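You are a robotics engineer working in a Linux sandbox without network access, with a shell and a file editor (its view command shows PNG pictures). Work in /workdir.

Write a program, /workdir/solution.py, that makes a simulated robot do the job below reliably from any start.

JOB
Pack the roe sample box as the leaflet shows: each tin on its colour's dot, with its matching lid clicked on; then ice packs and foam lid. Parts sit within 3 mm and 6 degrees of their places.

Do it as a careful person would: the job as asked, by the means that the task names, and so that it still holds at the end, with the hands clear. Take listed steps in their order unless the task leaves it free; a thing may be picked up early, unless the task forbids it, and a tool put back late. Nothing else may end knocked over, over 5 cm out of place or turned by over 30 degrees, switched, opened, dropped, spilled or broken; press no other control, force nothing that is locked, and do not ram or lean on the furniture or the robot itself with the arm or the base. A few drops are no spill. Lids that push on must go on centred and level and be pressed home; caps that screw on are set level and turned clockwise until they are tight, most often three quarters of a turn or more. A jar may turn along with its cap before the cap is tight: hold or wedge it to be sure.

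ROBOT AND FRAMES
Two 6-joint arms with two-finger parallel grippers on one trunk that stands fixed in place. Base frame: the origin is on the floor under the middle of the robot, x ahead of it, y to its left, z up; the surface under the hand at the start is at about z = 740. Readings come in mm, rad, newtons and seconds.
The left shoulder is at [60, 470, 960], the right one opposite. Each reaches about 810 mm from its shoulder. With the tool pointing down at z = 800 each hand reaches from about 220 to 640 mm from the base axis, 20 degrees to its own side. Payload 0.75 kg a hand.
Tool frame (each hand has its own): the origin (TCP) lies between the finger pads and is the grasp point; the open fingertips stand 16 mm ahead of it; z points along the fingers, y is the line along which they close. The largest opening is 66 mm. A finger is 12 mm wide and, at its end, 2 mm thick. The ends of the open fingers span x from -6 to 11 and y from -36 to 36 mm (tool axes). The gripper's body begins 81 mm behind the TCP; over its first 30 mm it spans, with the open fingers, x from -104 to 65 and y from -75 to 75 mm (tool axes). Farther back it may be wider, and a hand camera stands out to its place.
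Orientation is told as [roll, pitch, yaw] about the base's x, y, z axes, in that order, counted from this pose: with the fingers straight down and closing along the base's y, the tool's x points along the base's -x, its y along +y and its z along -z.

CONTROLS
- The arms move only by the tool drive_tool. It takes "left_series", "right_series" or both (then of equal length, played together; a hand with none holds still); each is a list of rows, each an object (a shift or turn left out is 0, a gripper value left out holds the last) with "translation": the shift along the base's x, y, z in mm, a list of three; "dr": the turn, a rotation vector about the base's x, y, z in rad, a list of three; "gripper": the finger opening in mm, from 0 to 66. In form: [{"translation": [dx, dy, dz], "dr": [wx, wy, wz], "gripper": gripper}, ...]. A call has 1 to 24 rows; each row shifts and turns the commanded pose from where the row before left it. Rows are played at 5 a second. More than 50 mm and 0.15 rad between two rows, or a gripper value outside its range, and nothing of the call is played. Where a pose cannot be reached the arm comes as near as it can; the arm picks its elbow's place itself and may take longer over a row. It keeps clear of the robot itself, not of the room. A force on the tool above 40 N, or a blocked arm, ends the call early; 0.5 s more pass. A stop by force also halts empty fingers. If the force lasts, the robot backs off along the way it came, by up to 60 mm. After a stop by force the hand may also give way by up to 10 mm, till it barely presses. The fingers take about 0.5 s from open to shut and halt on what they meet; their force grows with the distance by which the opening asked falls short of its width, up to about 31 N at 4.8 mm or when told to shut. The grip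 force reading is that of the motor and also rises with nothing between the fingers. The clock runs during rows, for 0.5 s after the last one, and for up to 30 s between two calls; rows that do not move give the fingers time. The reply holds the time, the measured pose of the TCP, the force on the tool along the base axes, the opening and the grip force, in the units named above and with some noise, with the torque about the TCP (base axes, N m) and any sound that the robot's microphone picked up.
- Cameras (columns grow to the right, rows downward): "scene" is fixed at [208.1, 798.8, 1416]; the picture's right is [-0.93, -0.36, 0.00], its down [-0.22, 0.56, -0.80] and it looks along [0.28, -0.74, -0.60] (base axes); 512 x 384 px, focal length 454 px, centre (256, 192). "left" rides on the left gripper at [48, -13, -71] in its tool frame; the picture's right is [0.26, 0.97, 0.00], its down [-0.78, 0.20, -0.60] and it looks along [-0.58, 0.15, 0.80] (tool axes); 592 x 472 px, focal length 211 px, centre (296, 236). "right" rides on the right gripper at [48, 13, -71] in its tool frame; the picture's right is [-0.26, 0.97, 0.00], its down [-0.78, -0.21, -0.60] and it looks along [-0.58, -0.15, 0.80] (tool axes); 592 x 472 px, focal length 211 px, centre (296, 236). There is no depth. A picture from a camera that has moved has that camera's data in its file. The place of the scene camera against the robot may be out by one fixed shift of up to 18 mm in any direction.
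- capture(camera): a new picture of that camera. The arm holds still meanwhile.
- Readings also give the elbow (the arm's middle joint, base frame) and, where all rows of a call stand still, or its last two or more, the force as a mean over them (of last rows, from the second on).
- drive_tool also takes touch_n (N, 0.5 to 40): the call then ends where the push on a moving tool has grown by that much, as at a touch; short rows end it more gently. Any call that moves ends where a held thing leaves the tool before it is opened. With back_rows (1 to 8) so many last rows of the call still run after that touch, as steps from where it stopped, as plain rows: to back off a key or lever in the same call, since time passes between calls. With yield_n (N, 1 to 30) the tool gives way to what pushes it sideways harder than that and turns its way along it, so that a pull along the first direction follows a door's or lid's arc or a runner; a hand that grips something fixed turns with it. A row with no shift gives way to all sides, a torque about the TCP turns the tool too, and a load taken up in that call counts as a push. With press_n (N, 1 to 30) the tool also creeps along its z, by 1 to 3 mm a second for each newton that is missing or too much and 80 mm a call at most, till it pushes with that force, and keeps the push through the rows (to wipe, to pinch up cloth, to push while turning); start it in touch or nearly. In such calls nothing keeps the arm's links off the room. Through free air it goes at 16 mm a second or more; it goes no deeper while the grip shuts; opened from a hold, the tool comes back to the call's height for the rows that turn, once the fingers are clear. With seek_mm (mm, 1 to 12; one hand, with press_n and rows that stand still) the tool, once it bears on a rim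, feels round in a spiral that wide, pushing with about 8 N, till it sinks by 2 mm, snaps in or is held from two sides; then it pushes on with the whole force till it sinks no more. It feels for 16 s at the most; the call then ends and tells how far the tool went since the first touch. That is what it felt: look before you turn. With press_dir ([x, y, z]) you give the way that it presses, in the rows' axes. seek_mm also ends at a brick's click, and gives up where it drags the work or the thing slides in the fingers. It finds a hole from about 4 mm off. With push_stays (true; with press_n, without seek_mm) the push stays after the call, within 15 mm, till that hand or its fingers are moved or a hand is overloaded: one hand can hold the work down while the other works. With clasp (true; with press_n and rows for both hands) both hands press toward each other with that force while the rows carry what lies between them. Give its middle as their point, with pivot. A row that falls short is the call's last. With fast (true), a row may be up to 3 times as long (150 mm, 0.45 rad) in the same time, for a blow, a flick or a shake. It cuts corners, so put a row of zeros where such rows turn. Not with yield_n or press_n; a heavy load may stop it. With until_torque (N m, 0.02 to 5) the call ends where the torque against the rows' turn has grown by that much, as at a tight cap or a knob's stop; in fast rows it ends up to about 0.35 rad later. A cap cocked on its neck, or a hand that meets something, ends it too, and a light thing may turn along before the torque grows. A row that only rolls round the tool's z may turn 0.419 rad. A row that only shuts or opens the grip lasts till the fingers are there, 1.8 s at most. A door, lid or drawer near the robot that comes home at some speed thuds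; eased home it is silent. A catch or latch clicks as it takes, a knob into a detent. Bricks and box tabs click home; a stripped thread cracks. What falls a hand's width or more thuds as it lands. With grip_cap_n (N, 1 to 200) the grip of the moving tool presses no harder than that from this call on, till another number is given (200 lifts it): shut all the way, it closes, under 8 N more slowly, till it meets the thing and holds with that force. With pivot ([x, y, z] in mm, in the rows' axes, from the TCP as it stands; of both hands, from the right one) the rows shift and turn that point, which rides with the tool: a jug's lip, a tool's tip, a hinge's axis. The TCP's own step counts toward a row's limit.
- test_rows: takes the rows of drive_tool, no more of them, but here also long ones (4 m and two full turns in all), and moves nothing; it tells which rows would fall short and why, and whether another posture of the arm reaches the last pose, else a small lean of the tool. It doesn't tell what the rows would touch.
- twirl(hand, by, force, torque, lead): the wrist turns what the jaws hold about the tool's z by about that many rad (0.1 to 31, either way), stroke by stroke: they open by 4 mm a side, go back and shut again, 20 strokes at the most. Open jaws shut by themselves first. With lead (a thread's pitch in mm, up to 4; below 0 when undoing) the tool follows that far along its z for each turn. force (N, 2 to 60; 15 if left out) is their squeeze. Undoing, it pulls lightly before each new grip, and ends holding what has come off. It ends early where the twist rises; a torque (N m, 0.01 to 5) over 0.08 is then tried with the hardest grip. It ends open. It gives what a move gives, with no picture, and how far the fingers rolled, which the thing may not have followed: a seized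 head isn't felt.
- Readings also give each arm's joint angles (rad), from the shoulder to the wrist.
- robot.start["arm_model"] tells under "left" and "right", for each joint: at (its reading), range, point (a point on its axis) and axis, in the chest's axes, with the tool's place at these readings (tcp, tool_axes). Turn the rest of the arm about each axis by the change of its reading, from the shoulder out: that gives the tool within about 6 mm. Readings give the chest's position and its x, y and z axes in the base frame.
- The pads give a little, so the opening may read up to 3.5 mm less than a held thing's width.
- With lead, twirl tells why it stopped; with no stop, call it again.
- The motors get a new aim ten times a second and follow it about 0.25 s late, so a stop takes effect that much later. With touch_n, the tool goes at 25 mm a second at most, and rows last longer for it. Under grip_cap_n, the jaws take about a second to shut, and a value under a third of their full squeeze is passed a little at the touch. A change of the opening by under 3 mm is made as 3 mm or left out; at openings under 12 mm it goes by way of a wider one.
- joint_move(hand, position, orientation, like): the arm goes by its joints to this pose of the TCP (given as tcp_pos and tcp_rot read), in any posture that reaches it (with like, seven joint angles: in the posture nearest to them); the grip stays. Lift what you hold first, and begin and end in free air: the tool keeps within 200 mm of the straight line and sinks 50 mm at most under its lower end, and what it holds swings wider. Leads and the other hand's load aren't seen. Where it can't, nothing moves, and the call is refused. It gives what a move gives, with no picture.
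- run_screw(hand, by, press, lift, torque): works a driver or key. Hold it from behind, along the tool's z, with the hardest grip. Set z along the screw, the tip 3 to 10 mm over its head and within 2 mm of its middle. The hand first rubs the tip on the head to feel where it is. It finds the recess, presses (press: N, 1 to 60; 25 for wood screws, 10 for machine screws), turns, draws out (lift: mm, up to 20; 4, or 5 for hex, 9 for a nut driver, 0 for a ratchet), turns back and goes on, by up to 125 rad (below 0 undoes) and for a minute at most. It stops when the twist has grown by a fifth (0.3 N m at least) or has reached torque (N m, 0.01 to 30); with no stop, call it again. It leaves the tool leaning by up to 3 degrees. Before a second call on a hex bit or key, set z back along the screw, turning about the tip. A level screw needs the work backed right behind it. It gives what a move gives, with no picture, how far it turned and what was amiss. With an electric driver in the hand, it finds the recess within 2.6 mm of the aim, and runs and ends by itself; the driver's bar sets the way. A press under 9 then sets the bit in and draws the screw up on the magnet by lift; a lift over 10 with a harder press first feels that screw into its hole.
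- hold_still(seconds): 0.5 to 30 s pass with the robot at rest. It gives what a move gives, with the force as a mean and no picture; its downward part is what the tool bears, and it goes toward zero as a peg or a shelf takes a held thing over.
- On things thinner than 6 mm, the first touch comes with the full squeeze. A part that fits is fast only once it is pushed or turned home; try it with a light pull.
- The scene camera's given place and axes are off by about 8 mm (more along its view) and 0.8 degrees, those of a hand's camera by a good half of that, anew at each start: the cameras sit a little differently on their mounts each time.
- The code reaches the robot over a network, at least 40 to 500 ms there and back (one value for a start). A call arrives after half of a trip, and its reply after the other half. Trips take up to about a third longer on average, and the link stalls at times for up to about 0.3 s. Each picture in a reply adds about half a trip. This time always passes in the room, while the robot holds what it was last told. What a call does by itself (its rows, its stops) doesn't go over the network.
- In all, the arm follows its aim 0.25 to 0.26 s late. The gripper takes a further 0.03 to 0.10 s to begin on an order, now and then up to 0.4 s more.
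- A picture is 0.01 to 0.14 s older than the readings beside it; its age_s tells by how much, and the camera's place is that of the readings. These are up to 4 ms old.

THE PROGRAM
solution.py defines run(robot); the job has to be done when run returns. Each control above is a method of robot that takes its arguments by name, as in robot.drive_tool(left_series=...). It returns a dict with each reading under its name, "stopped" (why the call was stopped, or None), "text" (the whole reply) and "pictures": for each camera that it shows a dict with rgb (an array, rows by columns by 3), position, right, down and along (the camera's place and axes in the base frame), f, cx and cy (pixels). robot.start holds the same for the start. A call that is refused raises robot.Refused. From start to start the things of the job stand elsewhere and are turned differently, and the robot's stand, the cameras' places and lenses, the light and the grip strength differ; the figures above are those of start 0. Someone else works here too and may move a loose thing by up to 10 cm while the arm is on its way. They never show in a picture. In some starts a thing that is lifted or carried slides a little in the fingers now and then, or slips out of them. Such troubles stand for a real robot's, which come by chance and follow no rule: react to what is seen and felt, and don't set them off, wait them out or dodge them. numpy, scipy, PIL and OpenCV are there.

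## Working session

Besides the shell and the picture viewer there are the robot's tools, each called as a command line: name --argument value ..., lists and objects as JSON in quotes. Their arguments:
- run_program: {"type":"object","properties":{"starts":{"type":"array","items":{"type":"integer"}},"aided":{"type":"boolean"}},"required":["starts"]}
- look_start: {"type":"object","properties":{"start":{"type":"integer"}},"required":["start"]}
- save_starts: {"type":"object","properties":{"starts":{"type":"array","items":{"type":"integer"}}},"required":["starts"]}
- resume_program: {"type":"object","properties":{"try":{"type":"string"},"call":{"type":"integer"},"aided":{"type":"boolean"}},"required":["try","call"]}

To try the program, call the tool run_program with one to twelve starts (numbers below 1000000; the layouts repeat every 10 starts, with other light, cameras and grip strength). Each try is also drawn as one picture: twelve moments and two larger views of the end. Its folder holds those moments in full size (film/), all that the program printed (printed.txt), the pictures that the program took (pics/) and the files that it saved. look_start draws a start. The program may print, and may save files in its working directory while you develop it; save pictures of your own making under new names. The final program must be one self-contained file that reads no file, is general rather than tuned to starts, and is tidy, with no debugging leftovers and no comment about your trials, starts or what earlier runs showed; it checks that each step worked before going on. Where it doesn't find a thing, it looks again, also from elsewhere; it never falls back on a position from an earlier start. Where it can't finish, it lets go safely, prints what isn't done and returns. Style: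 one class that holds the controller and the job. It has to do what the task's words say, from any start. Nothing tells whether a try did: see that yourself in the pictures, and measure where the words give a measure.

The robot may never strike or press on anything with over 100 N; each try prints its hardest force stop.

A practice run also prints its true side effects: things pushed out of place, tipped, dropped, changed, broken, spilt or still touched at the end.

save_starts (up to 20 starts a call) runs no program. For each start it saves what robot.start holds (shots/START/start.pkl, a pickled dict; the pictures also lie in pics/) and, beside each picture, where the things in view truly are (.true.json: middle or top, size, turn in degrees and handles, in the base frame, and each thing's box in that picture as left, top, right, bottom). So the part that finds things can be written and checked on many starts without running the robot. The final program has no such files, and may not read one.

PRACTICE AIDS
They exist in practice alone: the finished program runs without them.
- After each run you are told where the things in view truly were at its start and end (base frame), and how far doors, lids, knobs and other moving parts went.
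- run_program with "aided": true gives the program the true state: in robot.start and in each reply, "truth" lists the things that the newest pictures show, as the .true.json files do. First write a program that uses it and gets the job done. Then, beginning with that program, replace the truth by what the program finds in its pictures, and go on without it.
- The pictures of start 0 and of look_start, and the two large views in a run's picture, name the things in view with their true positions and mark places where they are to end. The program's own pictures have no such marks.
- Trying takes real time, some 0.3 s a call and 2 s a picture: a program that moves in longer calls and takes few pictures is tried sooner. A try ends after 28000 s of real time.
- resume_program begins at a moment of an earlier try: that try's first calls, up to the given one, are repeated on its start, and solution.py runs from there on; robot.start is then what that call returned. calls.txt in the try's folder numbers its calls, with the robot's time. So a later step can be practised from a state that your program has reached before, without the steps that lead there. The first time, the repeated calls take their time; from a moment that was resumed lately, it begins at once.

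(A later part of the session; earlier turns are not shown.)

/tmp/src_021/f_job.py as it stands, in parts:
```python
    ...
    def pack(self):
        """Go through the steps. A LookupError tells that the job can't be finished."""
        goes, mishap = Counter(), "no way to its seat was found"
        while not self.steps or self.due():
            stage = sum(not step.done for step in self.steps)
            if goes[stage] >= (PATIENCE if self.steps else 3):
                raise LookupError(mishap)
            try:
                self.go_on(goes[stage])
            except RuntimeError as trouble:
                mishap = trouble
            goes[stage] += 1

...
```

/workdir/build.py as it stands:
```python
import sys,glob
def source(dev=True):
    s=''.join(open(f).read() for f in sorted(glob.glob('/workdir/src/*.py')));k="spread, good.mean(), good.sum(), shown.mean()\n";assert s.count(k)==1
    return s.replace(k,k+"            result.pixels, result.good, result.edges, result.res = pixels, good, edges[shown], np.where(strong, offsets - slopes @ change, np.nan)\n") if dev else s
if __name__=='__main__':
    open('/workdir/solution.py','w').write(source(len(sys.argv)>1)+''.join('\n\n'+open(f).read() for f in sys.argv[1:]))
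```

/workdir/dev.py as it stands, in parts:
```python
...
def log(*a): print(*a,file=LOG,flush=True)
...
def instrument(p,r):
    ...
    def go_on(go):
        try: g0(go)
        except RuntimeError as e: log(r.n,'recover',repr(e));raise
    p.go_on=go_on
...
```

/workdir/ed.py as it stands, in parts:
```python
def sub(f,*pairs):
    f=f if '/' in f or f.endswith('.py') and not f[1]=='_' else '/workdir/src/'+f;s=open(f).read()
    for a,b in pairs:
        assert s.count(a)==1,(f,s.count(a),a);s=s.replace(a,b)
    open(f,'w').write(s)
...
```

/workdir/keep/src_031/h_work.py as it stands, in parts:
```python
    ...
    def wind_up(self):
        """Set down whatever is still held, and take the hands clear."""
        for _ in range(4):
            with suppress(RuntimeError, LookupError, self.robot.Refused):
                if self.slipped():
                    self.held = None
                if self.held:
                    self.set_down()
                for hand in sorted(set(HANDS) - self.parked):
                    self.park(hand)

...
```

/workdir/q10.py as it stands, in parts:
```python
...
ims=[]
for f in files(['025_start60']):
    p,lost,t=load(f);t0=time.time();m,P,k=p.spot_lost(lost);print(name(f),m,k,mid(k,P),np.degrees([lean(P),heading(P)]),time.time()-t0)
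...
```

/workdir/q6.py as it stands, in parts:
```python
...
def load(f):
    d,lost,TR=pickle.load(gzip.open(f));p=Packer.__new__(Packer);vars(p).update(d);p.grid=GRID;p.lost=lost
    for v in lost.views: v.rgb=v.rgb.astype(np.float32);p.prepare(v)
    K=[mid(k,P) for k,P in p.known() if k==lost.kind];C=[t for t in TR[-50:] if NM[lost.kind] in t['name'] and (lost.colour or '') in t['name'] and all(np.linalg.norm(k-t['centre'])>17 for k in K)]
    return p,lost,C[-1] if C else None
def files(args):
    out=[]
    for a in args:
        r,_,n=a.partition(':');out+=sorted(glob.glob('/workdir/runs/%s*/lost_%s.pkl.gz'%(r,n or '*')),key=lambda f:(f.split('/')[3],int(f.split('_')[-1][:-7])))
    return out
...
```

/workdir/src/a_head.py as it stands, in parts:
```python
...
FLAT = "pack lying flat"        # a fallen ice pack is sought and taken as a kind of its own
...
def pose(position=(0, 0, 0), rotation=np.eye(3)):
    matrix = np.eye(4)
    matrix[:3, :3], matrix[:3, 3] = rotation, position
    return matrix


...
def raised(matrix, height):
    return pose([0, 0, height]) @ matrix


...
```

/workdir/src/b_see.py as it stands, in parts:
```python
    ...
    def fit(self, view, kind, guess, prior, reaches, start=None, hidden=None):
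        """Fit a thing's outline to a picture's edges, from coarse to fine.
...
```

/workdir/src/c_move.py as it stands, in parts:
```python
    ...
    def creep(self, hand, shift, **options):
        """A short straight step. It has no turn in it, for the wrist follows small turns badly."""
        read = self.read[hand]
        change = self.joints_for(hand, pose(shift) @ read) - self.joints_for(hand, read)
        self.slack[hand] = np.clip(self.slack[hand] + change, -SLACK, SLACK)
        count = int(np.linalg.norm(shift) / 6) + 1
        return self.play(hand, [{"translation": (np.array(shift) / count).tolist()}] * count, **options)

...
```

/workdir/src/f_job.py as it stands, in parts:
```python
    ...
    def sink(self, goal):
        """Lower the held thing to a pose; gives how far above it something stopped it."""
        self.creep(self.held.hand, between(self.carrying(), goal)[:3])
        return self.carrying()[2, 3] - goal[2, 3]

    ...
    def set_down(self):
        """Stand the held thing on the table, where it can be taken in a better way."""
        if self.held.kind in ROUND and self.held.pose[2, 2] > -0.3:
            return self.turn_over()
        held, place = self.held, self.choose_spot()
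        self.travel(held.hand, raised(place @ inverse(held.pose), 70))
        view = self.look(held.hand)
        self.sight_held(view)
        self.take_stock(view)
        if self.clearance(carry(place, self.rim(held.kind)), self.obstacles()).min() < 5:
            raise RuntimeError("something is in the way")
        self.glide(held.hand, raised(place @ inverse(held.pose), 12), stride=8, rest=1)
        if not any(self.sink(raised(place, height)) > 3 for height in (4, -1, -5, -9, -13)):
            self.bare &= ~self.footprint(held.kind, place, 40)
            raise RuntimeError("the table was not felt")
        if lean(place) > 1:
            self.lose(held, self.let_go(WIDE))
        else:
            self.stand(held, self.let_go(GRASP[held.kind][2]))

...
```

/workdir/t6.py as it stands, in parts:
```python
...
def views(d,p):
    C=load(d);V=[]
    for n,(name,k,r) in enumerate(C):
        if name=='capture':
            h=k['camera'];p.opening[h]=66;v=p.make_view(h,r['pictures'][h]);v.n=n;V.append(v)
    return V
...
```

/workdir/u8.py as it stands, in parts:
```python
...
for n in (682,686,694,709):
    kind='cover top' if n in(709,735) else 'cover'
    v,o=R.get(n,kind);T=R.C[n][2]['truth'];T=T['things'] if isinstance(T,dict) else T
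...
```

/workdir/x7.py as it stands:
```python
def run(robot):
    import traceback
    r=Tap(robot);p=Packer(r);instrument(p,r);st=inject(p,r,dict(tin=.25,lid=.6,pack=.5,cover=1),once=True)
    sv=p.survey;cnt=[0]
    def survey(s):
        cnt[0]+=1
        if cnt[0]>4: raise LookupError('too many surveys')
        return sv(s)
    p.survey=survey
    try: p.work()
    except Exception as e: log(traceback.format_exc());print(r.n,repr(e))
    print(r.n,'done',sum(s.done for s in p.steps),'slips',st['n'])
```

```bash
cd /workdir; cat src/b_things.py src/e_survey.py
```

```text
    def prepare(self, view):
        """Sort a picture's pixels: by colour, and by what the hand and the box hide."""
        view.masks = self.colours(view)
        view.hidden = self.cover_up(view, self.carried(view))
        view.boxed = self.cover_up(view, self.carried(view) + [("box", self.box_pose())])

    def sight_standing(self, view, kind, guess, search):
        """Fit a thing that stands on the table, within so many mm of a guess."""
        table, blue, pale = view.masks
        view.backdrop = self.soften(~pale if kind == "cover" else table | blue | (view.boxed > 0))
        span = np.clip(search / self.range_to(view, guess) * view.f / 100, 4, 24)
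        rough = self.sight(view, kind, guess, (round(span), round(span * 0.7), 3), hidden=view.boxed).pose
        view.backdrop = None
        eye, middle = carry(inverse(self.box_pose()), [view.camera[:3, 3], guess[:3, 3]])[:, :2]
        before_box = (np.minimum(abs(middle), eye * np.sign(middle)) > SIZE["box"][:2]).any()
        hidden = view.hidden if before_box else view.boxed
        fit = max((self.sight(view, kind, guess, reaches, start, hidden)
                   for start, reaches in ((rough, (2, 1.5)), (rough, (5, 3, 2, 1.5)), (guess, (4, 2, 1.5)))),
                  key=lambda one: one.count * (one.surprise < 6))
        fit.kind, fit.colour = kind, self.colour_of(view, kind, fit.pose, hidden) if kind in ROUND else None
        least = 0.2 if kind == "cover" else 0.4
        fit.sound = fit.share > (0.5 if kind == "tin" else 0.62) and fit.shown > least and fit.surprise < 6
        return fit

    def sight_thing(self, view, kind, guess, search=6.0):
        """The same, but what is taken for a tin may turn out to be a lid that stands farther off."""
        fits = [self.sight_standing(view, kind, guess, search)]
        if kind == "tin":
            ray = carry(fits[0].pose, [0, 0, SIZE["tin"][2]]) - view.camera[:3, 3]
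            shift = ray * (SIZE["lid"][2] - SIZE["tin"][2]) / ray[2]
            fits.append(self.sight_standing(view, "lid", upright(pose(shift) @ fits[0].pose, TABLE), search))
        return max(fits, key=lambda one: one.sound * one.share)

    def below(self, view, slant):
        """The cells of the grid that a camera sees steeply."""
        eye = view.camera[:3, 3]
        return np.linalg.norm(self.grid[..., :2] - eye[:2], axis=2) < slant * (eye[2] - TABLE)

    def spot_table(self, views):
        """The part of the grid that is surely table: what most steep views agree on, and all between."""
        ayes, votes = np.zeros((2, *self.bare.shape))
        for view in views:
            shown = self.below(view, 0.9) & (self.from_above(view, view.boxed == 0, TABLE) > 0.5)
            ayes += shown & (self.from_above(view, view.masks[0], TABLE) > 0.5)
            votes += shown
        agreed = ((ayes >= 2) & (ayes > 0.7 * votes)).astype(np.uint8)
        agreed = cv2.morphologyEx(agreed, cv2.MORPH_OPEN, np.ones((9, 9))) | self.footprint("box", self.box_pose(), 40)
        labels = cv2.connectedComponents(agreed)[1]
        largest = labels == 1 + np.bincount(labels.ravel())[1:].argmax()
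        return cv2.fillConvexPoly(0 * agreed, cv2.convexHull(cv2.findNonZero(largest.astype(np.uint8))), 1) > 0

    def spot_things(self, view):
        """The tins, lids and ice packs that stand on the table in a picture."""
        table, blue, _ = view.masks
        shown = view.boxed == 0
        steep = self.below(view, 1.6)
        solid, guesses = ~table & ~blue & shown, []
        for kind in ROUND:
            radius, _, height = SIZE[kind]
            foot = np.minimum(*(self.from_above(view, solid | ~shown, TABLE + z, 1) for z in (height / 2, height)))
            around = np.maximum(*(self.from_above(view, ~solid & shown, TABLE + z) for z in (0, height)))
            filled = cv2.filter2D(foot, -1, self.disc(0, radius - 1))
            score = filled + cv2.filter2D(around, -1, self.disc(radius + 1, radius + 7))
            top = cv2.filter2D(self.from_above(view, solid, TABLE + height), -1, self.disc(0, radius))
            score *= (filled > 0.8) & (top > 0.7) & steep
            for cell in np.argwhere((score > 1.3) & (score == cv2.dilate(score, np.ones((17, 17))))):
                guesses.append((kind, pose(self.grid[tuple(cell)] + [0, 0, TABLE])))
        foot = (self.from_above(view, blue & shown, TABLE + SIZE["pack"][2])
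                * self.from_above(view, blue | ~shown, TABLE + 10, 1) > 0.5) & steep
        count, labels = cv2.connectedComponents(cv2.morphologyEx(foot.astype(np.uint8), cv2.MORPH_CLOSE, np.ones((3, 3))))
        for label in range(1, count):
            middle, sides, angle = cv2.minAreaRect(self.grid[labels == label][:, :2].astype(np.float32))
            if 95 < max(sides) < 150 and 10 < min(sides) < 45:
                guesses.append(("pack", pose([*middle, TABLE], turn("z", np.radians(angle + 90 * (sides[1] > sides[0]))))))
        found = []
        for fit in sorted((self.sight_thing(view, *guess) for guess in guesses), key=lambda one: -one.share):
            whole = fit.kind == "pack" or fit.shown > 0.6 and (fit.colour or fit.kind == "lid")
            if fit.sound and whole and all(distance(fit.pose, other.pose) > 28 for other in found):
                found.append(fit)
        return found

    def take_stock(self, view):
        """Bring the list of things on the table up to date with a picture."""
        self.prepare(view)
        table, _, pale = (mask & (view.boxed == 0) for mask in view.masks)
        self.bare |= self.from_above(view, table, TABLE) > 0.5
        self.pale |= self.from_above(view, pale, TABLE + SIZE["cover"][2]) > 0.5
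        for thing in self.things:
            middle = ring(0, 0, SIZE[thing.kind][2] / 2, 8, 12)[:, :3]
            if (self.sample(table.astype(np.float32), self.project(view, carry(thing.pose, middle))) > 0.5).all():
                thing.doubt += 1 / self.range_to(view, thing.pose) ** 2
        for fit in self.spot_things(view):
            self.enter(view, fit)
        self.things = [thing for thing in self.things if thing.doubt < 0.3 * thing.weight]

    def enter(self, view, fit):
        """Add a sighting to the list. Records that stand on the same spot are one thing."""
        same = [thing for thing in self.things if thing.kind != "cover"
                and distance(thing.pose, fit.pose) < (42 if (thing.kind in ROUND) == (fit.kind in ROUND) else 28)]
        if not same:
            same = [Record(votes=Counter(), weight=0.0, doubt=0.0)]
            self.things += same
        thing, *others = sorted(same, key=lambda one: -one.weight)
        for other in others:
            thing.votes += other.votes
            self.forget(other)
        self.note(thing, view, fit)

    def stand(self, thing, place):
        """List a thing that has come to stand on the table."""
        self.bare &= ~self.footprint(thing.kind, upright(place, TABLE))
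        self.things.append(Record(kind=thing.kind, colour=thing.colour, pose=upright(place, TABLE), weight=0.05, doubt=0.0,
                                  votes=Counter({(thing.kind, thing.colour): 0.1})))

    def forget(self, thing):
        self.things = [other for other in self.things if other is not thing]

    @staticmethod
    def range_to(view, place):
        return np.linalg.norm(view.camera[:3, 3] - place[:3, 3]) / 100

    def note(self, thing, view, fit):
        """Take a sighting into a thing's record: a near one counts for more, and so does a late one."""
        weight = 2 * fit.share ** 4 * (fit.shown / self.range_to(view, fit.pose)) ** 2
        first = all(kind != fit.kind for kind, _ in thing.votes)
        thing.votes[fit.kind, fit.colour] += weight if fit.colour or fit.kind not in ROUND else weight / 100
        thing.kind, thing.colour = thing.votes.most_common(1)[0][0]
        if thing.kind == fit.kind and (weight > 0.6 * thing.weight or first):
            thing.pose, thing.weight = upright(fit.pose, TABLE), min(weight, 0.1)
        thing.doubt = 0.0

    def sight_held(self, view):
        """Measure how the held thing sits in the fingers, where it may have slid. Gives whether it was found.

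        A long thing's outline hardly tells of a shift along its length, and its weight doesn't pull that way.
        """
        held, tool = self.held, view.camera @ inverse(self.mount[view.hand])
        guess, best = tool @ held.pose, Record(share=0.0, count=0)
        along = 1.5 if held.kind in ROUND else 0.15
        for slide, reaches in ((1, (4, 2, 1.5)), (2, (10, 6, 4, 2, 1.5)), (4, (24, 16, 8, 4, 2, 1.5))):
            prior = play_about(guess, tool[:3, 3], [along * slide, 0.6, 1.5 * slide, 0.012, 0.04 * slide, 0.012])
            fit = self.fit(view, held.kind, guess, prior, reaches)
            if fit.count > 1.2 * best.count and fit.share > best.share + 0.15:
                best = fit
        if best.share > 0.5:
            held.pose = inverse(tool) @ best.pose
        return best.share > 0.5

    def sight_seated(self, view, step):
        """Measure where a thing has come to rest in the box, by its top. Gives its pose in the box, or None."""
        guess = self.box_pose() @ step.seat
        prior = np.diag(np.square([3, 3, 4, 0.08, 0.08, 0.001 if step.kind in ROUND else 0.03]))
        searches, least = ((3, 2, 1.5), (8, 4, 2, 1.5)), 0.6
        if step.kind == "cover":
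            searches, least = searches + ((30, 16, 8, 4, 2, 1.5),), 0.88
        fits = [self.fit(view, step.kind + " top", guess, prior, reaches, raised(guess, height))
                for height in (0, step.gate / 2, step.gate) for reaches in searches]
        fit = max(fits, key=lambda one: one.count)
        return inverse(self.box_pose()) @ fit.pose if fit.share > least and fit.count > 24 else None

    def packed(self):
        """What is in the box, as a list of solids."""
        return [(step.kind, self.box_pose() @ step.found) for step in self.steps if step.found is not None]

    def known(self, without=None):
        """What is in the box and on the table, as a list of solids."""
        return self.packed() + [(thing.kind, thing.pose) for thing in self.things if thing is not without]

    def carried(self, view):
        """What the hand holds in a picture, as a list of solids."""
        if self.held is None or self.held.hand != view.hand:
            return []
        return [(self.held.kind, view.camera @ inverse(self.mount[view.hand]) @ self.held.pose)]

    def spot_cover(self, views):
        """Find the foam lid as a pale oblong on the table, and the leaflet as what else is pale behind the box."""
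        pale = self.pale & ~self.bare
        signs = pale - 1.5 * self.bare.astype(np.float32)
        steps = np.arange(-84, 85) * CELL
        best = (0.0, None)
        for angle in np.radians(np.arange(0, 180, 3)):
            along, across = abs(np.tensordot(turn("z", -angle)[:2, :2], np.meshgrid(steps, steps, indexing="ij"), 1))
            outside = np.maximum(along - SIZE["cover"][0], across - SIZE["cover"][1])
            inner, border = (outside < -4).astype(np.float32), ((outside > 4) & (outside < 20)).astype(np.float32)
            score = cv2.filter2D(signs, -1, inner / inner.sum() - 0.5 * border / border.sum(), borderType=cv2.BORDER_CONSTANT)
            cell = np.unravel_index(score.argmax(), score.shape)
            if score[cell] > best[0]:
                best = (score[cell], pose(self.grid[cell] + [0, 0, TABLE], turn("z", angle)))
        self.things = [thing for thing in self.things if thing.kind != "cover"]
        if best[0] > 0.8:
            cover = Record(kind="cover", colour=None, pose=best[1], votes=Counter(), weight=0.01, doubt=0.0)
            self.things.append(cover)
            pale &= ~self.footprint("cover", cover.pose, 40)
            for view in views:
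                fit = self.sight_thing(view, "cover", best[1], 15)
                if fit.sound and fit.shown > 0.6:
                    self.note(cover, view, fit)
        pale &= self.grid[..., 0] > self.box_pose()[0, 3] + SIZE["box"][1] + 30
        sheet = cv2.morphologyEx(pale.astype(np.uint8), cv2.MORPH_CLOSE, np.ones((9, 9)))
        sheet = cv2.morphologyEx(sheet, cv2.MORPH_OPEN, np.ones((25, 25)))
        self.leaflet = np.minimum(LEAFLET_SLOPE * CELL * cv2.distanceTransform(sheet, cv2.DIST_L2, 3), LEAFLET_HEIGHT)

    def footprint(self, kind, place, margin=0.0):
        """The cells of the grid under a thing."""
        along, across = np.moveaxis(abs((self.grid - place[:3, 3]) @ place[:3, :2]), -1, 0)
        a, b, _ = SIZE[kind]
        return np.hypot(along, across) < a + margin if kind in ROUND else (along < a + margin) & (across < b + margin)

    # ------------------------------------------------------------------ looking round

    def sweep(self, hand, shift):
        """Pictures of the table on two arcs round a shoulder, the camera's wide way along the arm."""
        inward, views = (1 if hand == "right" else -1), []
        for radius, twist, bearings in ((430, 1.4, np.linspace(-15, 72, 7)), (545, -1.4, np.linspace(70, -12, 8))):
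            for bearing in inward * np.radians(bearings + 6 * shift):
                tip = self.shoulder[hand] + (radius - 25 * abs(shift)) * turn("z", bearing)[:, 0]
                self.travel(hand, pointing([*tip[:2], TABLE + 215], bearing + inward * twist * (-1 if shift else 1), 0))
                views.append(self.capture(hand))
        return views

    def find_box(self, views):
        """Find the box, calibrate both arms by it and read its dots. Gives the further pictures taken."""
        for view in views:
            self.aim_view(view)
            view.score, view.box = self.spot_box(view)
        best = max(views, key=lambda view: view.score)
        if best.score < 1.2:
            raise RuntimeError("the box was not found")
        self.box_found, closer = best.box, []
        for hand in sorted(HANDS, key=lambda one: one != best.hand):
            for height, twist in ((250, 0.0), (210, 0.45), (190, -0.45)):
                tool = self.viewpoint(hand, carry(self.box_pose(), [0, 0, BOX_DECK]), height, twist)
                if tool is not None:
                    self.travel(hand, tool)
                    closer.append(self.look(hand))
                    closer[-1].score, closer[-1].box = self.spot_box(closer[-1])
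        votes, calibrated = {pocket: Counter() for pocket in POCKETS}, set()
        for view in sorted(views + closer, key=lambda view: -view.score):
            self.aim_view(view)
            view.score, box = self.spot_box(view)
            clear = view.score > 1.2 and distance(box, self.box_pose()) < 60
            if (clear or view.hand in calibrated) and self.sight_box(view, box if clear else None):
                calibrated.add(view.hand)
                for pocket in POCKETS:
                    dot = self.box_pose() @ pose([*pocket, BOX_FLOOR])
                    if view.score > 2.5 and view.camera[2, 3] - dot[2, 3] > 1.2 * distance(view.camera, dot):
                        votes[pocket][self.colour_of(view, "dot", dot, self.cover_up(view))] += 1
        self.dots = {pocket: max(COLOURS, key=votes[pocket].__getitem__) for pocket in POCKETS}
        if Counter(self.dots.values()) != Counter(COLOURS * 2):
            raise RuntimeError("the dots could not be read")
        return closer

    def survey(self, shift):
        """Look over the whole table; the first time, also calibrate cameras and arms, and list the steps."""
        views = []
        if not self.steps:
            self.start_calibration()
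        for hand in HANDS:
            if self.opening[hand] < WIDE - 1:
                self.grip(hand, WIDE)
            mine = self.sweep(hand, shift)
            if not self.steps and not self.calibrate_camera(hand, mine):
                raise RuntimeError(f"the {hand} camera could not be calibrated")
            views += mine
        if not self.steps:
            views += self.find_box(views)
        self.bare[:] = self.pale[:] = False
        for view in views:
            self.aim_view(view)
            self.take_stock(view)
        self.spot_cover(views)
        self.table = self.spot_table(views)
        self.steps = self.steps or self.list_steps()

    def list_steps(self):
        """What goes where, in the leaflet's order."""
        seats = [(kind, self.dots[pocket], pose([*pocket, SEAT[kind][0]])) for kind in ROUND for pocket in POCKETS]
        seats += [("pack", None, pose([x, 0, SEAT["pack"][0]], turn("z", np.pi / 2))) for x in SLOTS]
        seats += [("cover", None, pose([0, 0, SEAT["cover"][0]]))]
        return [Record(kind=kind, colour=colour, seat=seat, gate=SEAT[kind][1], opening=GRASP[kind][1] + SEAT[kind][2],
                       found=None, presses=0, done=False) for kind, colour, seat in seats]
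```

```bash
cd /workdir; export OMP_NUM_THREADS=1; cat > /tmp/t.py <<'E'
from q6 import *
f=files(['025_start60'])[0]
p,lost,t=load(f);v=lost.views[0]
P=pose(v.camera[:3,3]-[0,0,20])
try: print(vars(p.fit(v,'pack',P,np.eye(6),(3,2))).keys())
except Exception as e: print(repr(e))
for k in('tin','lid',FLAT,'cover','pack top','tin top','lid top','cover top'):
  for dz in (-20,-5,30,200):
    try: p.fit(v,k,pose(v.camera[:3,3]+[0,0,dz]),np.eye(6),(3,2))
    except Exception as e: print(k,dz,repr(e))
E
PYTHONPATH=/workdir python3 /tmp/t.py 2>&1 | cut -c1-150; cat ed.py
```

```text
Traceback (most recent call last):
  File "/tmp/t.py", line 1, in <module>
    from q6 import *
  File "/workdir/q6.py", line 2, in <module>
    from t5 import *
  File "/workdir/t5.py", line 1, in <module>
    import pickle,sys,glob,numpy as np,build,cv2,time
ModuleNotFoundError: No module named 'cv2'
def sub(f,*pairs):
    f=f if '/' in f or f.endswith('.py') and not f[1]=='_' else '/workdir/src/'+f;s=open(f).read()
    for a,b in pairs:
        assert s.count(a)==1,(f,s.count(a),a);s=s.replace(a,b)
    open(f,'w').write(s)
def between(f,a,b,new):
    f=f if '/' in f or f.endswith('.py') and not f[1]=='_' else '/workdir/src/'+f;s=open(f).read()
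    i=s.index(a);j=s.index(b,i+1) if b else len(s);open(f,'w').write(s[:i]+new+s[j:])
```

```bash
cd /workdir; export OMP_NUM_THREADS=1; PYTHONPATH=/workdir:$PYTHONPATH python3 /tmp/t.py 2>&1 | cut -c1-150
```

```text
ValueError('cannot reshape array of size 0 into shape (0,newaxis,2)')
tin -20 ValueError('cannot reshape array of size 0 into shape (0,newaxis,2)')
tin -5 ValueError('cannot reshape array of size 0 into shape (0,newaxis,2)')
lid -5 ValueError('cannot reshape array of size 0 into shape (0,newaxis,2)')
pack lying flat -5 ValueError('cannot reshape array of size 0 into shape (0,newaxis,2)')
cover -20 ValueError('cannot reshape array of size 0 into shape (0,newaxis,2)')
pack top -20 ValueError('cannot reshape array of size 0 into shape (0,newaxis,2)')
pack top -5 ValueError('cannot reshape array of size 0 into shape (0,newaxis,2)')
pack top 30 ValueError('cannot reshape array of size 0 into shape (0,newaxis,2)')
pack top 200 ValueError('cannot reshape array of size 0 into shape (0,newaxis,2)')
tin top -20 ValueError('cannot reshape array of size 0 into shape (0,newaxis,2)')
tin top -5 ValueError('cannot reshape array of size 0 into shape (0,newaxis,2)')
tin top 30 ValueError('cannot reshape array of size 0 into shape (0,newaxis,2)')
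tin top 200 ValueError('cannot reshape array of size 0 into shape (0,newaxis,2)')
lid top -5 ValueError('cannot reshape array of size 0 into shape (0,newaxis,2)')
cover top -20 ValueError('cannot reshape array of size 0 into shape (0,newaxis,2)')
```

```bash
cd /workdir; cat > /tmp/e.py <<'E'
from ed import *
sub('h_work.py',('''        """Go through the steps. A LookupError tells that the job can't be finished."""''','''        """Go through the steps, past mishaps and fits that come to nothing. A LookupError tells that the job can't be finished."""'''),
 ("            except RuntimeError as trouble:\n                mishap = trouble","            except (RuntimeError, ValueError) as trouble:\n                mishap = trouble"),
 ("with suppress(RuntimeError, LookupError, self.robot.Refused):","with suppress(RuntimeError, ValueError, LookupError, self.robot.Refused):"))
sub('f_job.py',('''            raise RuntimeError("the table was not felt")
''','''            raise RuntimeError("the table was not felt")
        self.creep(held.hand, [0, 0, 4])
'''),('''        """Stand the held thing on the table, where it can be taken in a better way."""''','''        """Stand the held thing on the table, where it can be taken in a better way. The hand eases off before it opens."""'''))
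s=open('/workdir/dev.py').read()
s=s.replace("except RuntimeError as e: log(r.n,'recover',repr(e));raise","except (RuntimeError,ValueError) as e: log(r.n,'recover',repr(e));raise")
open('/workdir/dev.py','w').write(s)
E
PYTHONPATH=/workdir:$PYTHONPATH python3 /tmp/e.py; grep -h -A6 "choose_spot" runs/031_start6[2-9]/log.txt | grep -B1 -E "pick $" | grep sink | awk '{print $5,$6}' | tr -d '[]' | head -5; python3 - <<'E'
import glob,re,numpy as np
Z=[]
for f in glob.glob('/workdir/runs/031*/log.txt'):
    L=open(f).read().split('\n')
    for i,l in enumerate(L):
        if 'choose_spot' in l:
            S=[]
            for m in L[i+1:i+9]:
                if ' sink ' in m:
                    a=re.findall(r'\[(.*?)\]',m);S.append((float(a[0].split()[2]),float(a[1].split()[2])))
                elif 'pick' in m or 'lose' in m or 'recover' in m: break
            if S: Z.append((len(S),)+S[-1])
Z=np.array(Z);print(len(Z),np.bincount(Z[:,0].astype(int)),np.percentile(Z[:,1:],[0,10,50,90,100],axis=0).T)
print(Z[np.argsort(Z[:,2])[:12]])
E
```

```text
-1.7 4.9
-4.4 5.3
-1.8 4.8
-2.3 5.5
-1.7 5.7
57 [ 0  2  0 55] [[ 3.5   4.66  5.3   5.9   6.5 ]
 [ 4.    9.   12.   17.   22.  ]]
[[ 1.   3.5  4. ]
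 [ 3.   5.9  7. ]
 [ 3.   4.4  7. ]
 [ 1.   5.9  7. ]
 [ 3.   5.3  8. ]
 [ 3.   5.3  9. ]
 [ 3.   5.8  9. ]
 [ 3.   5.2 10. ]
 [ 3.   5.8 10. ]
 [ 3.   5.7 10. ]
 [ 3.   6.  10. ]
 [ 3.   5.3 10. ]]
```

```bash
cd /workdir; cat > /tmp/e.py <<'E'
from ed import *
sub('f_job.py',('''        if not any(self.sink(raised(place, height)) > 3 for height in (4, -1, -5, -9, -13)):
''','''        self.sink(raised(place, 4))
        if not any(self.sink(raised(place, height)) > 3 for height in (-1, -5, -9, -13)):
'''))
E
PYTHONPATH=/workdir:$PYTHONPATH python3 /tmp/e.py; sed -i 's/dict(tin=.25,lid=.6,pack=.5,cover=1)/dict(tin=.3,lid=.3,pack=.6,cover=.6)/' x7.py; python3 build.py dev.py slip.py x7.py; mkdir -p keep/src_032; cp src/*.py keep/src_032/
```

```text
(no output)
```

run_program --starts '[100,101,102,103,104,105,106,107]' --aided true

```text
start 100: the program ran to its end; ended at 901 s after 603 calls; force stops 0; side effects: none; picture: runs/032_start100/film.png
truly, at the start (base frame, mm): orange roe tin middle [610.0, 222.0, 757.0], turned -104.0 degrees; orange roe tin middle [347.0, -46.0, 757.0], turned 19.0 degrees; black roe tin middle [518.0, 229.0, 757.0], turned 9.0 degrees; black roe tin middle [571.0, 125.0, 757.0], turned -61.0 degrees; yellow roe tin middle [627.0, 322.0, 757.0], turned 77.0 degrees; yellow roe tin middle [294.0, 214.0, 757.0], turned -66.0 degrees; small ice pack middle [431.0, 148.0, 760.0], turned -162.0 degrees; small ice pack middle [316.0, -174.0, 760.0], turned -153.0 degrees; foam box lid middle [526.0, -493.0, 762.0], turned -19.0 degrees; orange tin lid middle [480.0, 311.0, 746.0], turned 82.0 degrees; orange tin lid middle [640.0, 421.0, 746.0], turned 80.0 degrees; black tin lid middle [383.0, 262.0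, 746.0], turned 75.0 degrees; black tin lid middle [265.0, -90.0, 746.0], turned -14.0 degrees; yellow tin lid middle [307.0, 79.0, 746.0], turned 115.0 degrees; yellow tin lid middle [400.0, 353.0, 746.0], turned -64.0 degrees; foam sample box middle [495.0, -100.0, 771.0], turned -90.0 degrees
truly, at the end (base frame, mm): orange roe tin middle [531.0, -29.0, 771.0], turned -148.0 degrees; black roe tin middle [461.0, -99.0, 771.0], turned -19.0 degrees; black roe tin middle [531.0, -99.0, 771.0], turned -79.0 degrees; yellow roe tin middle [531.0, -169.0, 771.0], turned 17.0 degrees; yellow roe tin middle [462.0, -169.0, 771.0], turned -107.0 degrees; small ice pack middle [431.0, 148.0, 760.0], turned -162.0 degrees; small ice pack middle [316.0, -174.0, 760.0], turned -153.0 degrees; foam box lid middle [526.0, -493.0, 762.0], turned -19.0 degrees; orange tin lid middle [529.0, 12.0, 777.0], turned -9.0 degrees; black tin lid middle [383.0, 262.0, 746.0], turned 75.0 degrees; black tin lid middle [461.0, -99.0, 784.0], turned -123.0 degrees; yellow tin lid middle [531.0, -169.0, 784.0], turned 84.0 degrees; yellow tin lid middle [400.0, 353.0, 746.0], turned -64.0 degrees
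Not packed: orange tin lid, black tin lid, yellow tin lid, ice pack, ice pack, foam lid (it fell where it can't be taken)
603 done 9 slips 4

start 101: the program ran to its end; ended at 854 s after 532 calls; force stops 0; side effects: none; picture: runs/032_start101/film.png
truly, at the start (base frame, mm): orange roe tin middle [572.0, 336.0, 757.0], turned 36.0 degrees; orange roe tin middle [504.0, 61.0, 757.0], turned 20.0 degrees; black roe tin middle [404.0, 102.0, 757.0], turned 63.0 degrees; black roe tin middle [649.0, 134.0, 757.0], turned 111.0 degrees; yellow roe tin middle [462.0, 242.0, 757.0], turned 40.0 degrees; yellow roe tin middle [296.0, -46.0, 757.0], turned -145.0 degrees; small ice pack middle [323.0, -147.0, 760.0], turned -169.0 degrees; small ice pack middle [317.0, -228.0, 760.0], turned -26.0 degrees; foam box lid middle [447.0, -585.0, 762.0], turned 19.0 degrees; orange tin lid middle [274.0, 302.0, 746.0], turned 173.0 degrees; orange tin lid middle [726.0, 253.0, 746.0], turned -35.0 degrees; black tin lid middle [312.0, 210.0, 746.0], turned 11.0 degrees; black tin lid middle [301.0, 88.0, 746.0], turned -60.0 degrees; yellow tin lid middle [477.0, 371.0, 746.0], turned 169.0 degrees; yellow tin lid middle [546.0, 171.0, 746.0], turned 146.0 degrees; foam sample box middle [495.0, -150.0, 771.0], turned -90.0 degrees
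truly, at the end (base frame, mm): orange roe tin middle [458.0, -78.0, 771.0], turned -56.0 degrees; orange roe tin middle [527.0, -77.0, 771.0], turned 73.0 degrees; black roe tin middle [492.0, -26.0, 786.0], turned 23.0 degrees; black roe tin middle [446.0, -24.0, 787.0], turned 176.0 degrees; yellow roe tin middle [528.0, -217.0, 771.0], turned 43.0 degrees; yellow roe tin middle [458.0, -217.0, 771.0], turned -175.0 degrees; small ice pack middle [323.0, -147.0, 760.0], turned -169.0 degrees; small ice pack middle [317.0, -228.0, 760.0], turned -26.0 degrees; foam box lid middle [447.0, -585.0, 762.0], turned 19.0 degrees; orange tin lid middle [274.0, 302.0, 746.0], turned 173.0 degrees; orange tin lid middle [726.0, 253.0, 746.0], turned -35.0 degrees; black tin lid middle [312.0, 210.0, 746.0], turned 11.0 degrees; black tin lid middle [301.0, 88.0, 746.0], turned -60.0 degrees; yellow tin lid middle [477.0, 371.0, 746.0], turned 169.0 degrees; foam sample box middle [493.0, -148.0, 771.0], turned -90.0 degrees
Not packed: black tin, black tin, orange tin lid, orange tin lid, black tin lid, black tin lid, yellow tin lid, yellow tin lid, ice pack, ice pack, foam lid (it fell where it can't be taken)
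532 done 4 slips 4

start 102: the program ran to its end; ended at 1593 s after 1062 calls; force stops 0; side effects: none; picture: runs/032_start102/film.png
truly, at the start (base frame, mm): orange roe tin middle [620.0, 255.0, 757.0], turned -94.0 degrees; orange roe tin middle [541.0, 172.0, 757.0], turned -134.0 degrees; black roe tin middle [466.0, 371.0, 757.0], turned -11.0 degrees; black roe tin middle [698.0, 242.0, 757.0], turned 52.0 degrees; yellow roe tin middle [534.0, 282.0, 757.0], turned 138.0 degrees; yellow roe tin middle [447.0, 177.0, 757.0], turned 24.0 degrees; small ice pack middle [308.0, -111.0, 760.0], turned -74.0 degrees; small ice pack middle [401.0, -167.0, 760.0], turned 112.0 degrees; foam box lid middle [482.0, -496.0, 762.0], turned -146.0 degrees; orange tin lid middle [364.0, 310.0, 746.0], turned -122.0 degrees; orange tin lid middle [383.0, 23.0, 746.0], turned -105.0 degrees; black tin lid middle [639.0, 405.0, 746.0], turned -14.0 degrees; black tin lid middle [330.0, 143.0, 746.0], turned 87.0 degrees; yellow tin lid middle [447.0, 465.0, 746.0], turned -172.0 degrees; yellow tin lid middle [448.0, 265.0, 746.0], turned -86.0 degrees; foam sample box middle [545.0, -50.0, 771.0], turned -90.0 degrees
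truly, at the end (base frame, mm): orange roe tin middle [581.0, 19.0, 771.0], turned -81.0 degrees; black roe tin middle [580.0, -52.0, 771.0], turned 52.0 degrees; yellow roe tin middle [511.0, -122.0, 771.0], turned -61.0 degrees; small ice pack middle [546.0, -174.0, 774.0], turned 180.0 degrees; small ice pack middle [342.0, -179.0, 750.0], turned 135.0 degrees; foam box lid middle [482.0, -496.0, 762.0], turned -146.0 degrees; orange tin lid middle [582.0, 19.0, 785.0], turned 149.0 degrees; orange tin lid middle [512.0, 18.0, 785.0], turned -75.0 degrees; black tin lid middle [510.0, -51.0, 785.0], turned -59.0 degrees; black tin lid middle [581.0, -52.0, 785.0], turned 57.0 degrees; yellow tin lid middle [581.0, -122.0, 784.0], turned 70.0 degrees; yellow tin lid middle [511.0, -122.0, 784.0], turned -161.0 degrees
Not packed: ice pack, foam lid (too many surveys)
1062 done 13 slips 5

start 103: the program ran to its end; ended at 1786 s after 1179 calls; force stops 0; side effects: none; picture: runs/032_start103/film.png
truly, at the start (base frame, mm): orange roe tin middle [567.0, 361.0, 757.0], turned -89.0 degrees; orange roe tin middle [643.0, 422.0, 757.0], turned -177.0 degrees; black roe tin middle [495.0, 331.0, 757.0], turned 146.0 degrees; black roe tin middle [731.0, 272.0, 757.0], turned -8.0 degrees; yellow roe tin middle [564.0, 471.0, 757.0], turned 108.0 degrees; yellow roe tin middle [301.0, 168.0, 757.0], turned -118.0 degrees; small ice pack middle [275.0, -104.0, 760.0], turned 105.0 degrees; small ice pack middle [623.0, 6.0, 760.0], turned -85.0 degrees; foam box lid middle [459.0, -408.0, 762.0], turned -131.0 degrees; orange tin lid middle [310.0, 293.0, 746.0], turned 178.0 degrees; orange tin lid middle [329.0, 63.0, 746.0],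 turned 107.0 degrees; black tin lid middle [350.0, 421.0, 746.0], turned -12.0 degrees; black tin lid middle [400.0, 239.0, 746.0], turned -98.0 degrees; yellow tin lid middle [488.0, 207.0, 746.0], turned 84.0 degrees; yellow tin lid middle [403.0, 339.0, 746.0], turned -21.0 degrees; foam sample box middle [495.0, 0.0, 771.0], turned -90.0 degrees
truly, at the end (base frame, mm): orange roe tin middle [528.0, 71.0, 771.0], turned 139.0 degrees; black roe tin middle [459.0, 0.0, 771.0], turned -34.0 degrees; black roe tin middle [529.0, 2.0, 771.0], turned -38.0 degrees; yellow roe tin middle [460.0, -70.0, 771.0], turned 105.0 degrees; yellow roe tin middle [530.0, -68.0, 771.0], turned -160.0 degrees; small ice pack middle [496.0, -122.0, 774.0], turned 1.0 degrees; small ice pack middle [613.0, 107.0, 760.0], turned -86.0 degrees; foam box lid middle [459.0, -408.0, 762.0], turned -131.0 degrees; orange tin lid middle [528.0, 71.0, 784.0], turned -121.0 degrees; orange tin lid middle [459.0, 71.0, 784.0], turned 122.0 degrees; black tin lid middle [529.0, 2.0, 784.0], turned -131.0 degrees; black tin lid middle [459.0, 0.0, 784.0], turned -84.0 degrees; yellow tin lid middle [530.0, -68.0, 785.0], turned 129.0 degrees; yellow tin lid middle [460.0, -70.0, 784.0], turned 41.0 degrees
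Not packed: ice pack, foam lid (it was not where it had been seen)
1179 done 13 slips 2

start 104: the program ran to its end; ended at 964 s after 535 calls; force stops 0; side effects: rb lid1 on the floor; picture: runs/032_start104/film.png
truly, at the start (base frame, mm): orange roe tin middle [379.0, 84.0, 757.0], turned -77.0 degrees; orange roe tin middle [514.0, -76.0, 757.0], turned -81.0 degrees; black roe tin middle [590.0, 115.0, 757.0], turned -47.0 degrees; black roe tin middle [647.0, -255.0, 757.0], turned -20.0 degrees; yellow roe tin middle [281.0, 15.0, 757.0], turned 66.0 degrees; yellow roe tin middle [512.0, 206.0, 757.0], turned -132.0 degrees; small ice pack middle [337.0, -241.0, 760.0], turned -93.0 degrees; small ice pack middle [324.0, -401.0, 760.0], turned 39.0 degrees; foam box lid middle [386.0, -681.0, 762.0], turned -80.0 degrees; orange tin lid middle [360.0, 231.0, 746.0], turned 153.0 degrees; orange tin lid middle [276.0, -226.0, 746.0], turned -164.0 degrees; black tin lid middle [575.0, 18.0, 746.0], turned 25.0 degrees; black tin lid middle [291.0, -112.0, 746.0], turned 61.0 degrees; yellow tin lid middle [243.0, 112.0, 746.0], turned -52.0 degrees; yellow tin lid middle [383.0, -19.0, 746.0], turned 120.0 degrees; foam sample box middle [495.0, -300.0, 771.0], turned -90.0 degrees
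truly, at the end (base frame, mm): orange roe tin middle [531.0, -231.0, 771.0], turned -109.0 degrees; orange roe tin middle [461.0, -230.0, 771.0], turned -142.0 degrees; black roe tin middle [460.0, -301.0, 771.0], turned -137.0 degrees; black roe tin middle [531.0, -301.0, 771.0], turned -5.0 degrees; yellow roe tin middle [530.0, -371.0, 771.0], turned -9.0 degrees; yellow roe tin middle [461.0, -371.0, 771.0], turned 141.0 degrees; small ice pack middle [337.0, -241.0, 760.0], turned -93.0 degrees; small ice pack middle [324.0, -401.0, 760.0], turned 39.0 degrees; foam box lid middle [386.0, -681.0, 762.0], turned -80.0 degrees; orange tin lid middle [360.0, 231.0, 746.0], turned 153.0 degrees; orange tin lid middle [201.0, -233.0, 6.0], turned -176.0 degrees; black tin lid middle [575.0, 18.0, 746.0], turned 25.0 degrees; black tin lid middle [460.0, -301.0, 784.0], turned 30.0 degrees; yellow tin lid middle [243.0, 112.0, 746.0], turned -52.0 degrees; yellow tin lid middle [530.0, -371.0, 784.0], turned 74.0 degrees; foam sample box middle [495.0, -301.0, 771.0], turned -90.0 degrees
Not packed: orange tin lid, orange tin lid, black tin lid, yellow tin lid, ice pack, ice pack, foam lid (it fell where it can't be taken)
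535 done 8 slips 3

start 105: the program ran to its end; ended at 1005 s after 626 calls; force stops 0; side effects: none; picture: runs/032_start105/film.png
truly, at the start (base frame, mm): orange roe tin middle [554.0, 190.0, 757.0], turned -128.0 degrees; orange roe tin middle [552.0, 105.0, 757.0], turned 6.0 degrees; black roe tin middle [715.0, 213.0, 757.0], turned 118.0 degrees; black roe tin middle [633.0, 108.0, 757.0], turned -57.0 degrees; yellow roe tin middle [638.0, 297.0, 757.0], turned -99.0 degrees; yellow roe tin middle [553.0, 304.0, 757.0], turned -24.0 degrees; small ice pack middle [318.0, -94.0, 760.0], turned -83.0 degrees; small ice pack middle [397.0, -162.0, 760.0], turned 93.0 degrees; foam box lid middle [510.0, -538.0, 762.0], turned 159.0 degrees; orange tin lid middle [338.0, 179.0, 746.0], turned 107.0 degrees; orange tin lid middle [458.0, 73.0, 746.0], turned -51.0 degrees; black tin lid middle [446.0, 325.0, 746.0], turned 176.0 degrees; black tin lid middle [333.0, 31.0, 746.0], turned -32.0 degrees; yellow tin lid middle [355.0, 309.0, 746.0], turned -107.0 degrees; yellow tin lid middle [443.0, 161.0, 746.0], turned -14.0 degrees; foam sample box middle [545.0, -150.0, 771.0], turned -90.0 degrees
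truly, at the end (base frame, mm): orange roe tin middle [510.0, -79.0, 771.0], turned -48.0 degrees; orange roe tin middle [552.0, 105.0, 757.0], turned 6.0 degrees; black roe tin middle [715.0, 213.0, 757.0], turned 118.0 degrees; black roe tin middle [633.0, 108.0, 757.0], turned -57.0 degrees; yellow roe tin middle [579.0, -218.0, 771.0], turned -36.0 degrees; yellow roe tin middle [602.0, -404.0, 757.0], turned 59.0 degrees; small ice pack middle [318.0, -94.0, 760.0], turned -83.0 degrees; small ice pack middle [391.0, -162.0, 760.0], turned 99.0 degrees; foam box lid middle [510.0, -538.0, 762.0], turned 159.0 degrees; orange tin lid middle [338.0, 179.0, 746.0], turned 107.0 degrees; orange tin lid middle [458.0, 73.0, 746.0], turned -51.0 degrees; black tin lid middle [446.0, 325.0, 746.0], turned 176.0 degrees; black tin lid middle [333.0, 31.0, 746.0], turned -32.0 degrees; yellow tin lid middle [355.0, 309.0, 746.0], turned -107.0 degrees; yellow tin lid middle [443.0, 161.0, 746.0], turned -14.0 degrees; foam sample box middle [545.0, -148.0, 771.0], turned -90.0 degrees
Not packed: orange tin, black tin, black tin, yellow tin, orange tin lid, orange tin lid, black tin lid, black tin lid, yellow tin lid, yellow tin lid, ice pack, ice pack, foam lid (it was not where it had been seen)
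626 done 2 slips 3

start 106: the program ran to its end; ended at 1399 s after 791 calls; force stops 0; side effects: none; picture: runs/032_start106/film.png
truly, at the start (base frame, mm): orange roe tin middle [352.0, 313.0, 757.0], turned 54.0 degrees; orange roe tin middle [463.0, 479.0, 757.0], turned -164.0 degrees; black roe tin middle [505.0, 383.0, 757.0], turned -14.0 degrees; black roe tin middle [645.0, 216.0, 757.0], turned -13.0 degrees; yellow roe tin middle [617.0, 328.0, 757.0], turned 94.0 degrees; yellow roe tin middle [551.0, 197.0, 757.0], turned -143.0 degrees; small ice pack middle [376.0, -35.0, 760.0], turned 170.0 degrees; small ice pack middle [378.0, -162.0, 760.0], turned -107.0 degrees; foam box lid middle [536.0, -350.0, 762.0], turned 5.0 degrees; orange tin lid middle [397.0, 49.0, 746.0], turned 47.0 degrees; orange tin lid middle [388.0, 156.0, 746.0], turned 31.0 degrees; black tin lid middle [591.0, 417.0, 746.0], turned -34.0 degrees; black tin lid middle [481.0, 294.0, 746.0], turned 150.0 degrees; yellow tin lid middle [344.0, 466.0, 746.0], turned 43.0 degrees; yellow tin lid middle [746.0, 256.0, 746.0], turned -66.0 degrees; foam sample box middle [545.0, -50.0, 771.0], turned -90.0 degrees
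truly, at the end (base frame, mm): orange roe tin middle [579.0, 21.0, 771.0], turned -35.0 degrees; orange roe tin middle [509.0, 20.0, 771.0], turned 135.0 degrees; black roe tin middle [580.0, -49.0, 771.0], turned -133.0 degrees; black roe tin middle [509.0, -49.0, 771.0], turned -75.0 degrees; yellow roe tin middle [579.0, -119.0, 771.0], turned 50.0 degrees; yellow roe tin middle [509.0, -120.0, 771.0], turned 122.0 degrees; small ice pack middle [387.0, 9.0, 750.0], turned 90.0 degrees; small ice pack middle [546.0, -171.0, 774.0], turned -180.0 degrees; foam box lid middle [536.0, -350.0, 762.0], turned 5.0 degrees; orange tin lid middle [509.0, 20.0, 784.0], turned 47.0 degrees; orange tin lid middle [579.0, 21.0, 784.0], turned 121.0 degrees; black tin lid middle [509.0, -49.0, 784.0], turned -113.0 degrees; black tin lid middle [580.0, -49.0, 784.0], turned -148.0 degrees; yellow tin lid middle [509.0, -120.0, 785.0], turned -113.0 degrees; yellow tin lid middle [579.0, -119.0, 784.0], turned -53.0 degrees
Not packed: ice pack, foam lid (it fell where it can't be taken)
791 done 13 slips 6

start 107: the program ran to its end; ended at 306 s after 187 calls; force stops 0; side effects: none; picture: runs/032_start107/film.png
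truly, at the start (base frame, mm): orange roe tin middle [537.0, 337.0, 757.0], turned -99.0 degrees; orange roe tin middle [578.0, 252.0, 757.0], turned 177.0 degrees; black roe tin middle [504.0, 166.0, 757.0], turned -141.0 degrees; black roe tin middle [678.0, 144.0, 757.0], turned -114.0 degrees; yellow roe tin middle [638.0, 327.0, 757.0], turned -164.0 degrees; yellow roe tin middle [424.0, 468.0, 757.0], turned -125.0 degrees; small ice pack middle [319.0, 120.0, 760.0], turned 176.0 degrees; small ice pack middle [320.0, -68.0, 760.0], turned 79.0 degrees; foam box lid middle [449.0, -442.0, 762.0], turned 123.0 degrees; orange tin lid middle [375.0, 260.0, 746.0], turned 103.0 degrees; orange tin lid middle [425.0, 181.0, 746.0], turned -9.0 degrees; black tin lid middle [457.0, 338.0, 746.0], turned -83.0 degrees; black tin lid middle [287.0, 196.0, 746.0], turned -51.0 degrees; yellow tin lid middle [303.0, 374.0, 746.0], turned -180.0 degrees; yellow tin lid middle [575.0, 423.0, 746.0], turned 135.0 degrees; foam sample box middle [495.0, -50.0, 771.0], turned -90.0 degrees
truly, at the end (base frame, mm): orange roe tin middle [531.0, 19.0, 771.0], turned -159.0 degrees; orange roe tin middle [461.0, 19.0, 771.0], turned 177.0 degrees; black roe tin middle [531.0, -51.0, 771.0], turned -112.0 degrees; black roe tin middle [608.0, 46.0, 763.0], turned -86.0 degrees; yellow roe tin middle [638.0, 327.0, 757.0], turned -164.0 degrees; yellow roe tin middle [424.0, 468.0, 757.0], turned -125.0 degrees; small ice pack middle [319.0, 120.0, 760.0], turned 176.0 degrees; small ice pack middle [320.0, -68.0, 760.0], turned 79.0 degrees; foam box lid middle [449.0, -442.0, 762.0], turned 123.0 degrees; orange tin lid middle [375.0, 260.0, 746.0], turned 103.0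 degrees; orange tin lid middle [425.0, 181.0, 746.0], turned -9.0 degrees; black tin lid middle [457.0, 338.0, 746.0], turned -83.0 degrees; black tin lid middle [287.0, 196.0, 746.0], turned -51.0 degrees; yellow tin lid middle [303.0, 374.0, 746.0], turned -180.0 degrees; yellow tin lid middle [575.0, 423.0, 746.0], turned 135.0 degrees
Not packed: black tin, yellow tin, yellow tin, orange tin lid, orange tin lid, black tin lid, black tin lid, yellow tin lid, yellow tin lid, ice pack, ice pack, foam lid (it fell where it can't be taken)
187 done 3 slips 1
```

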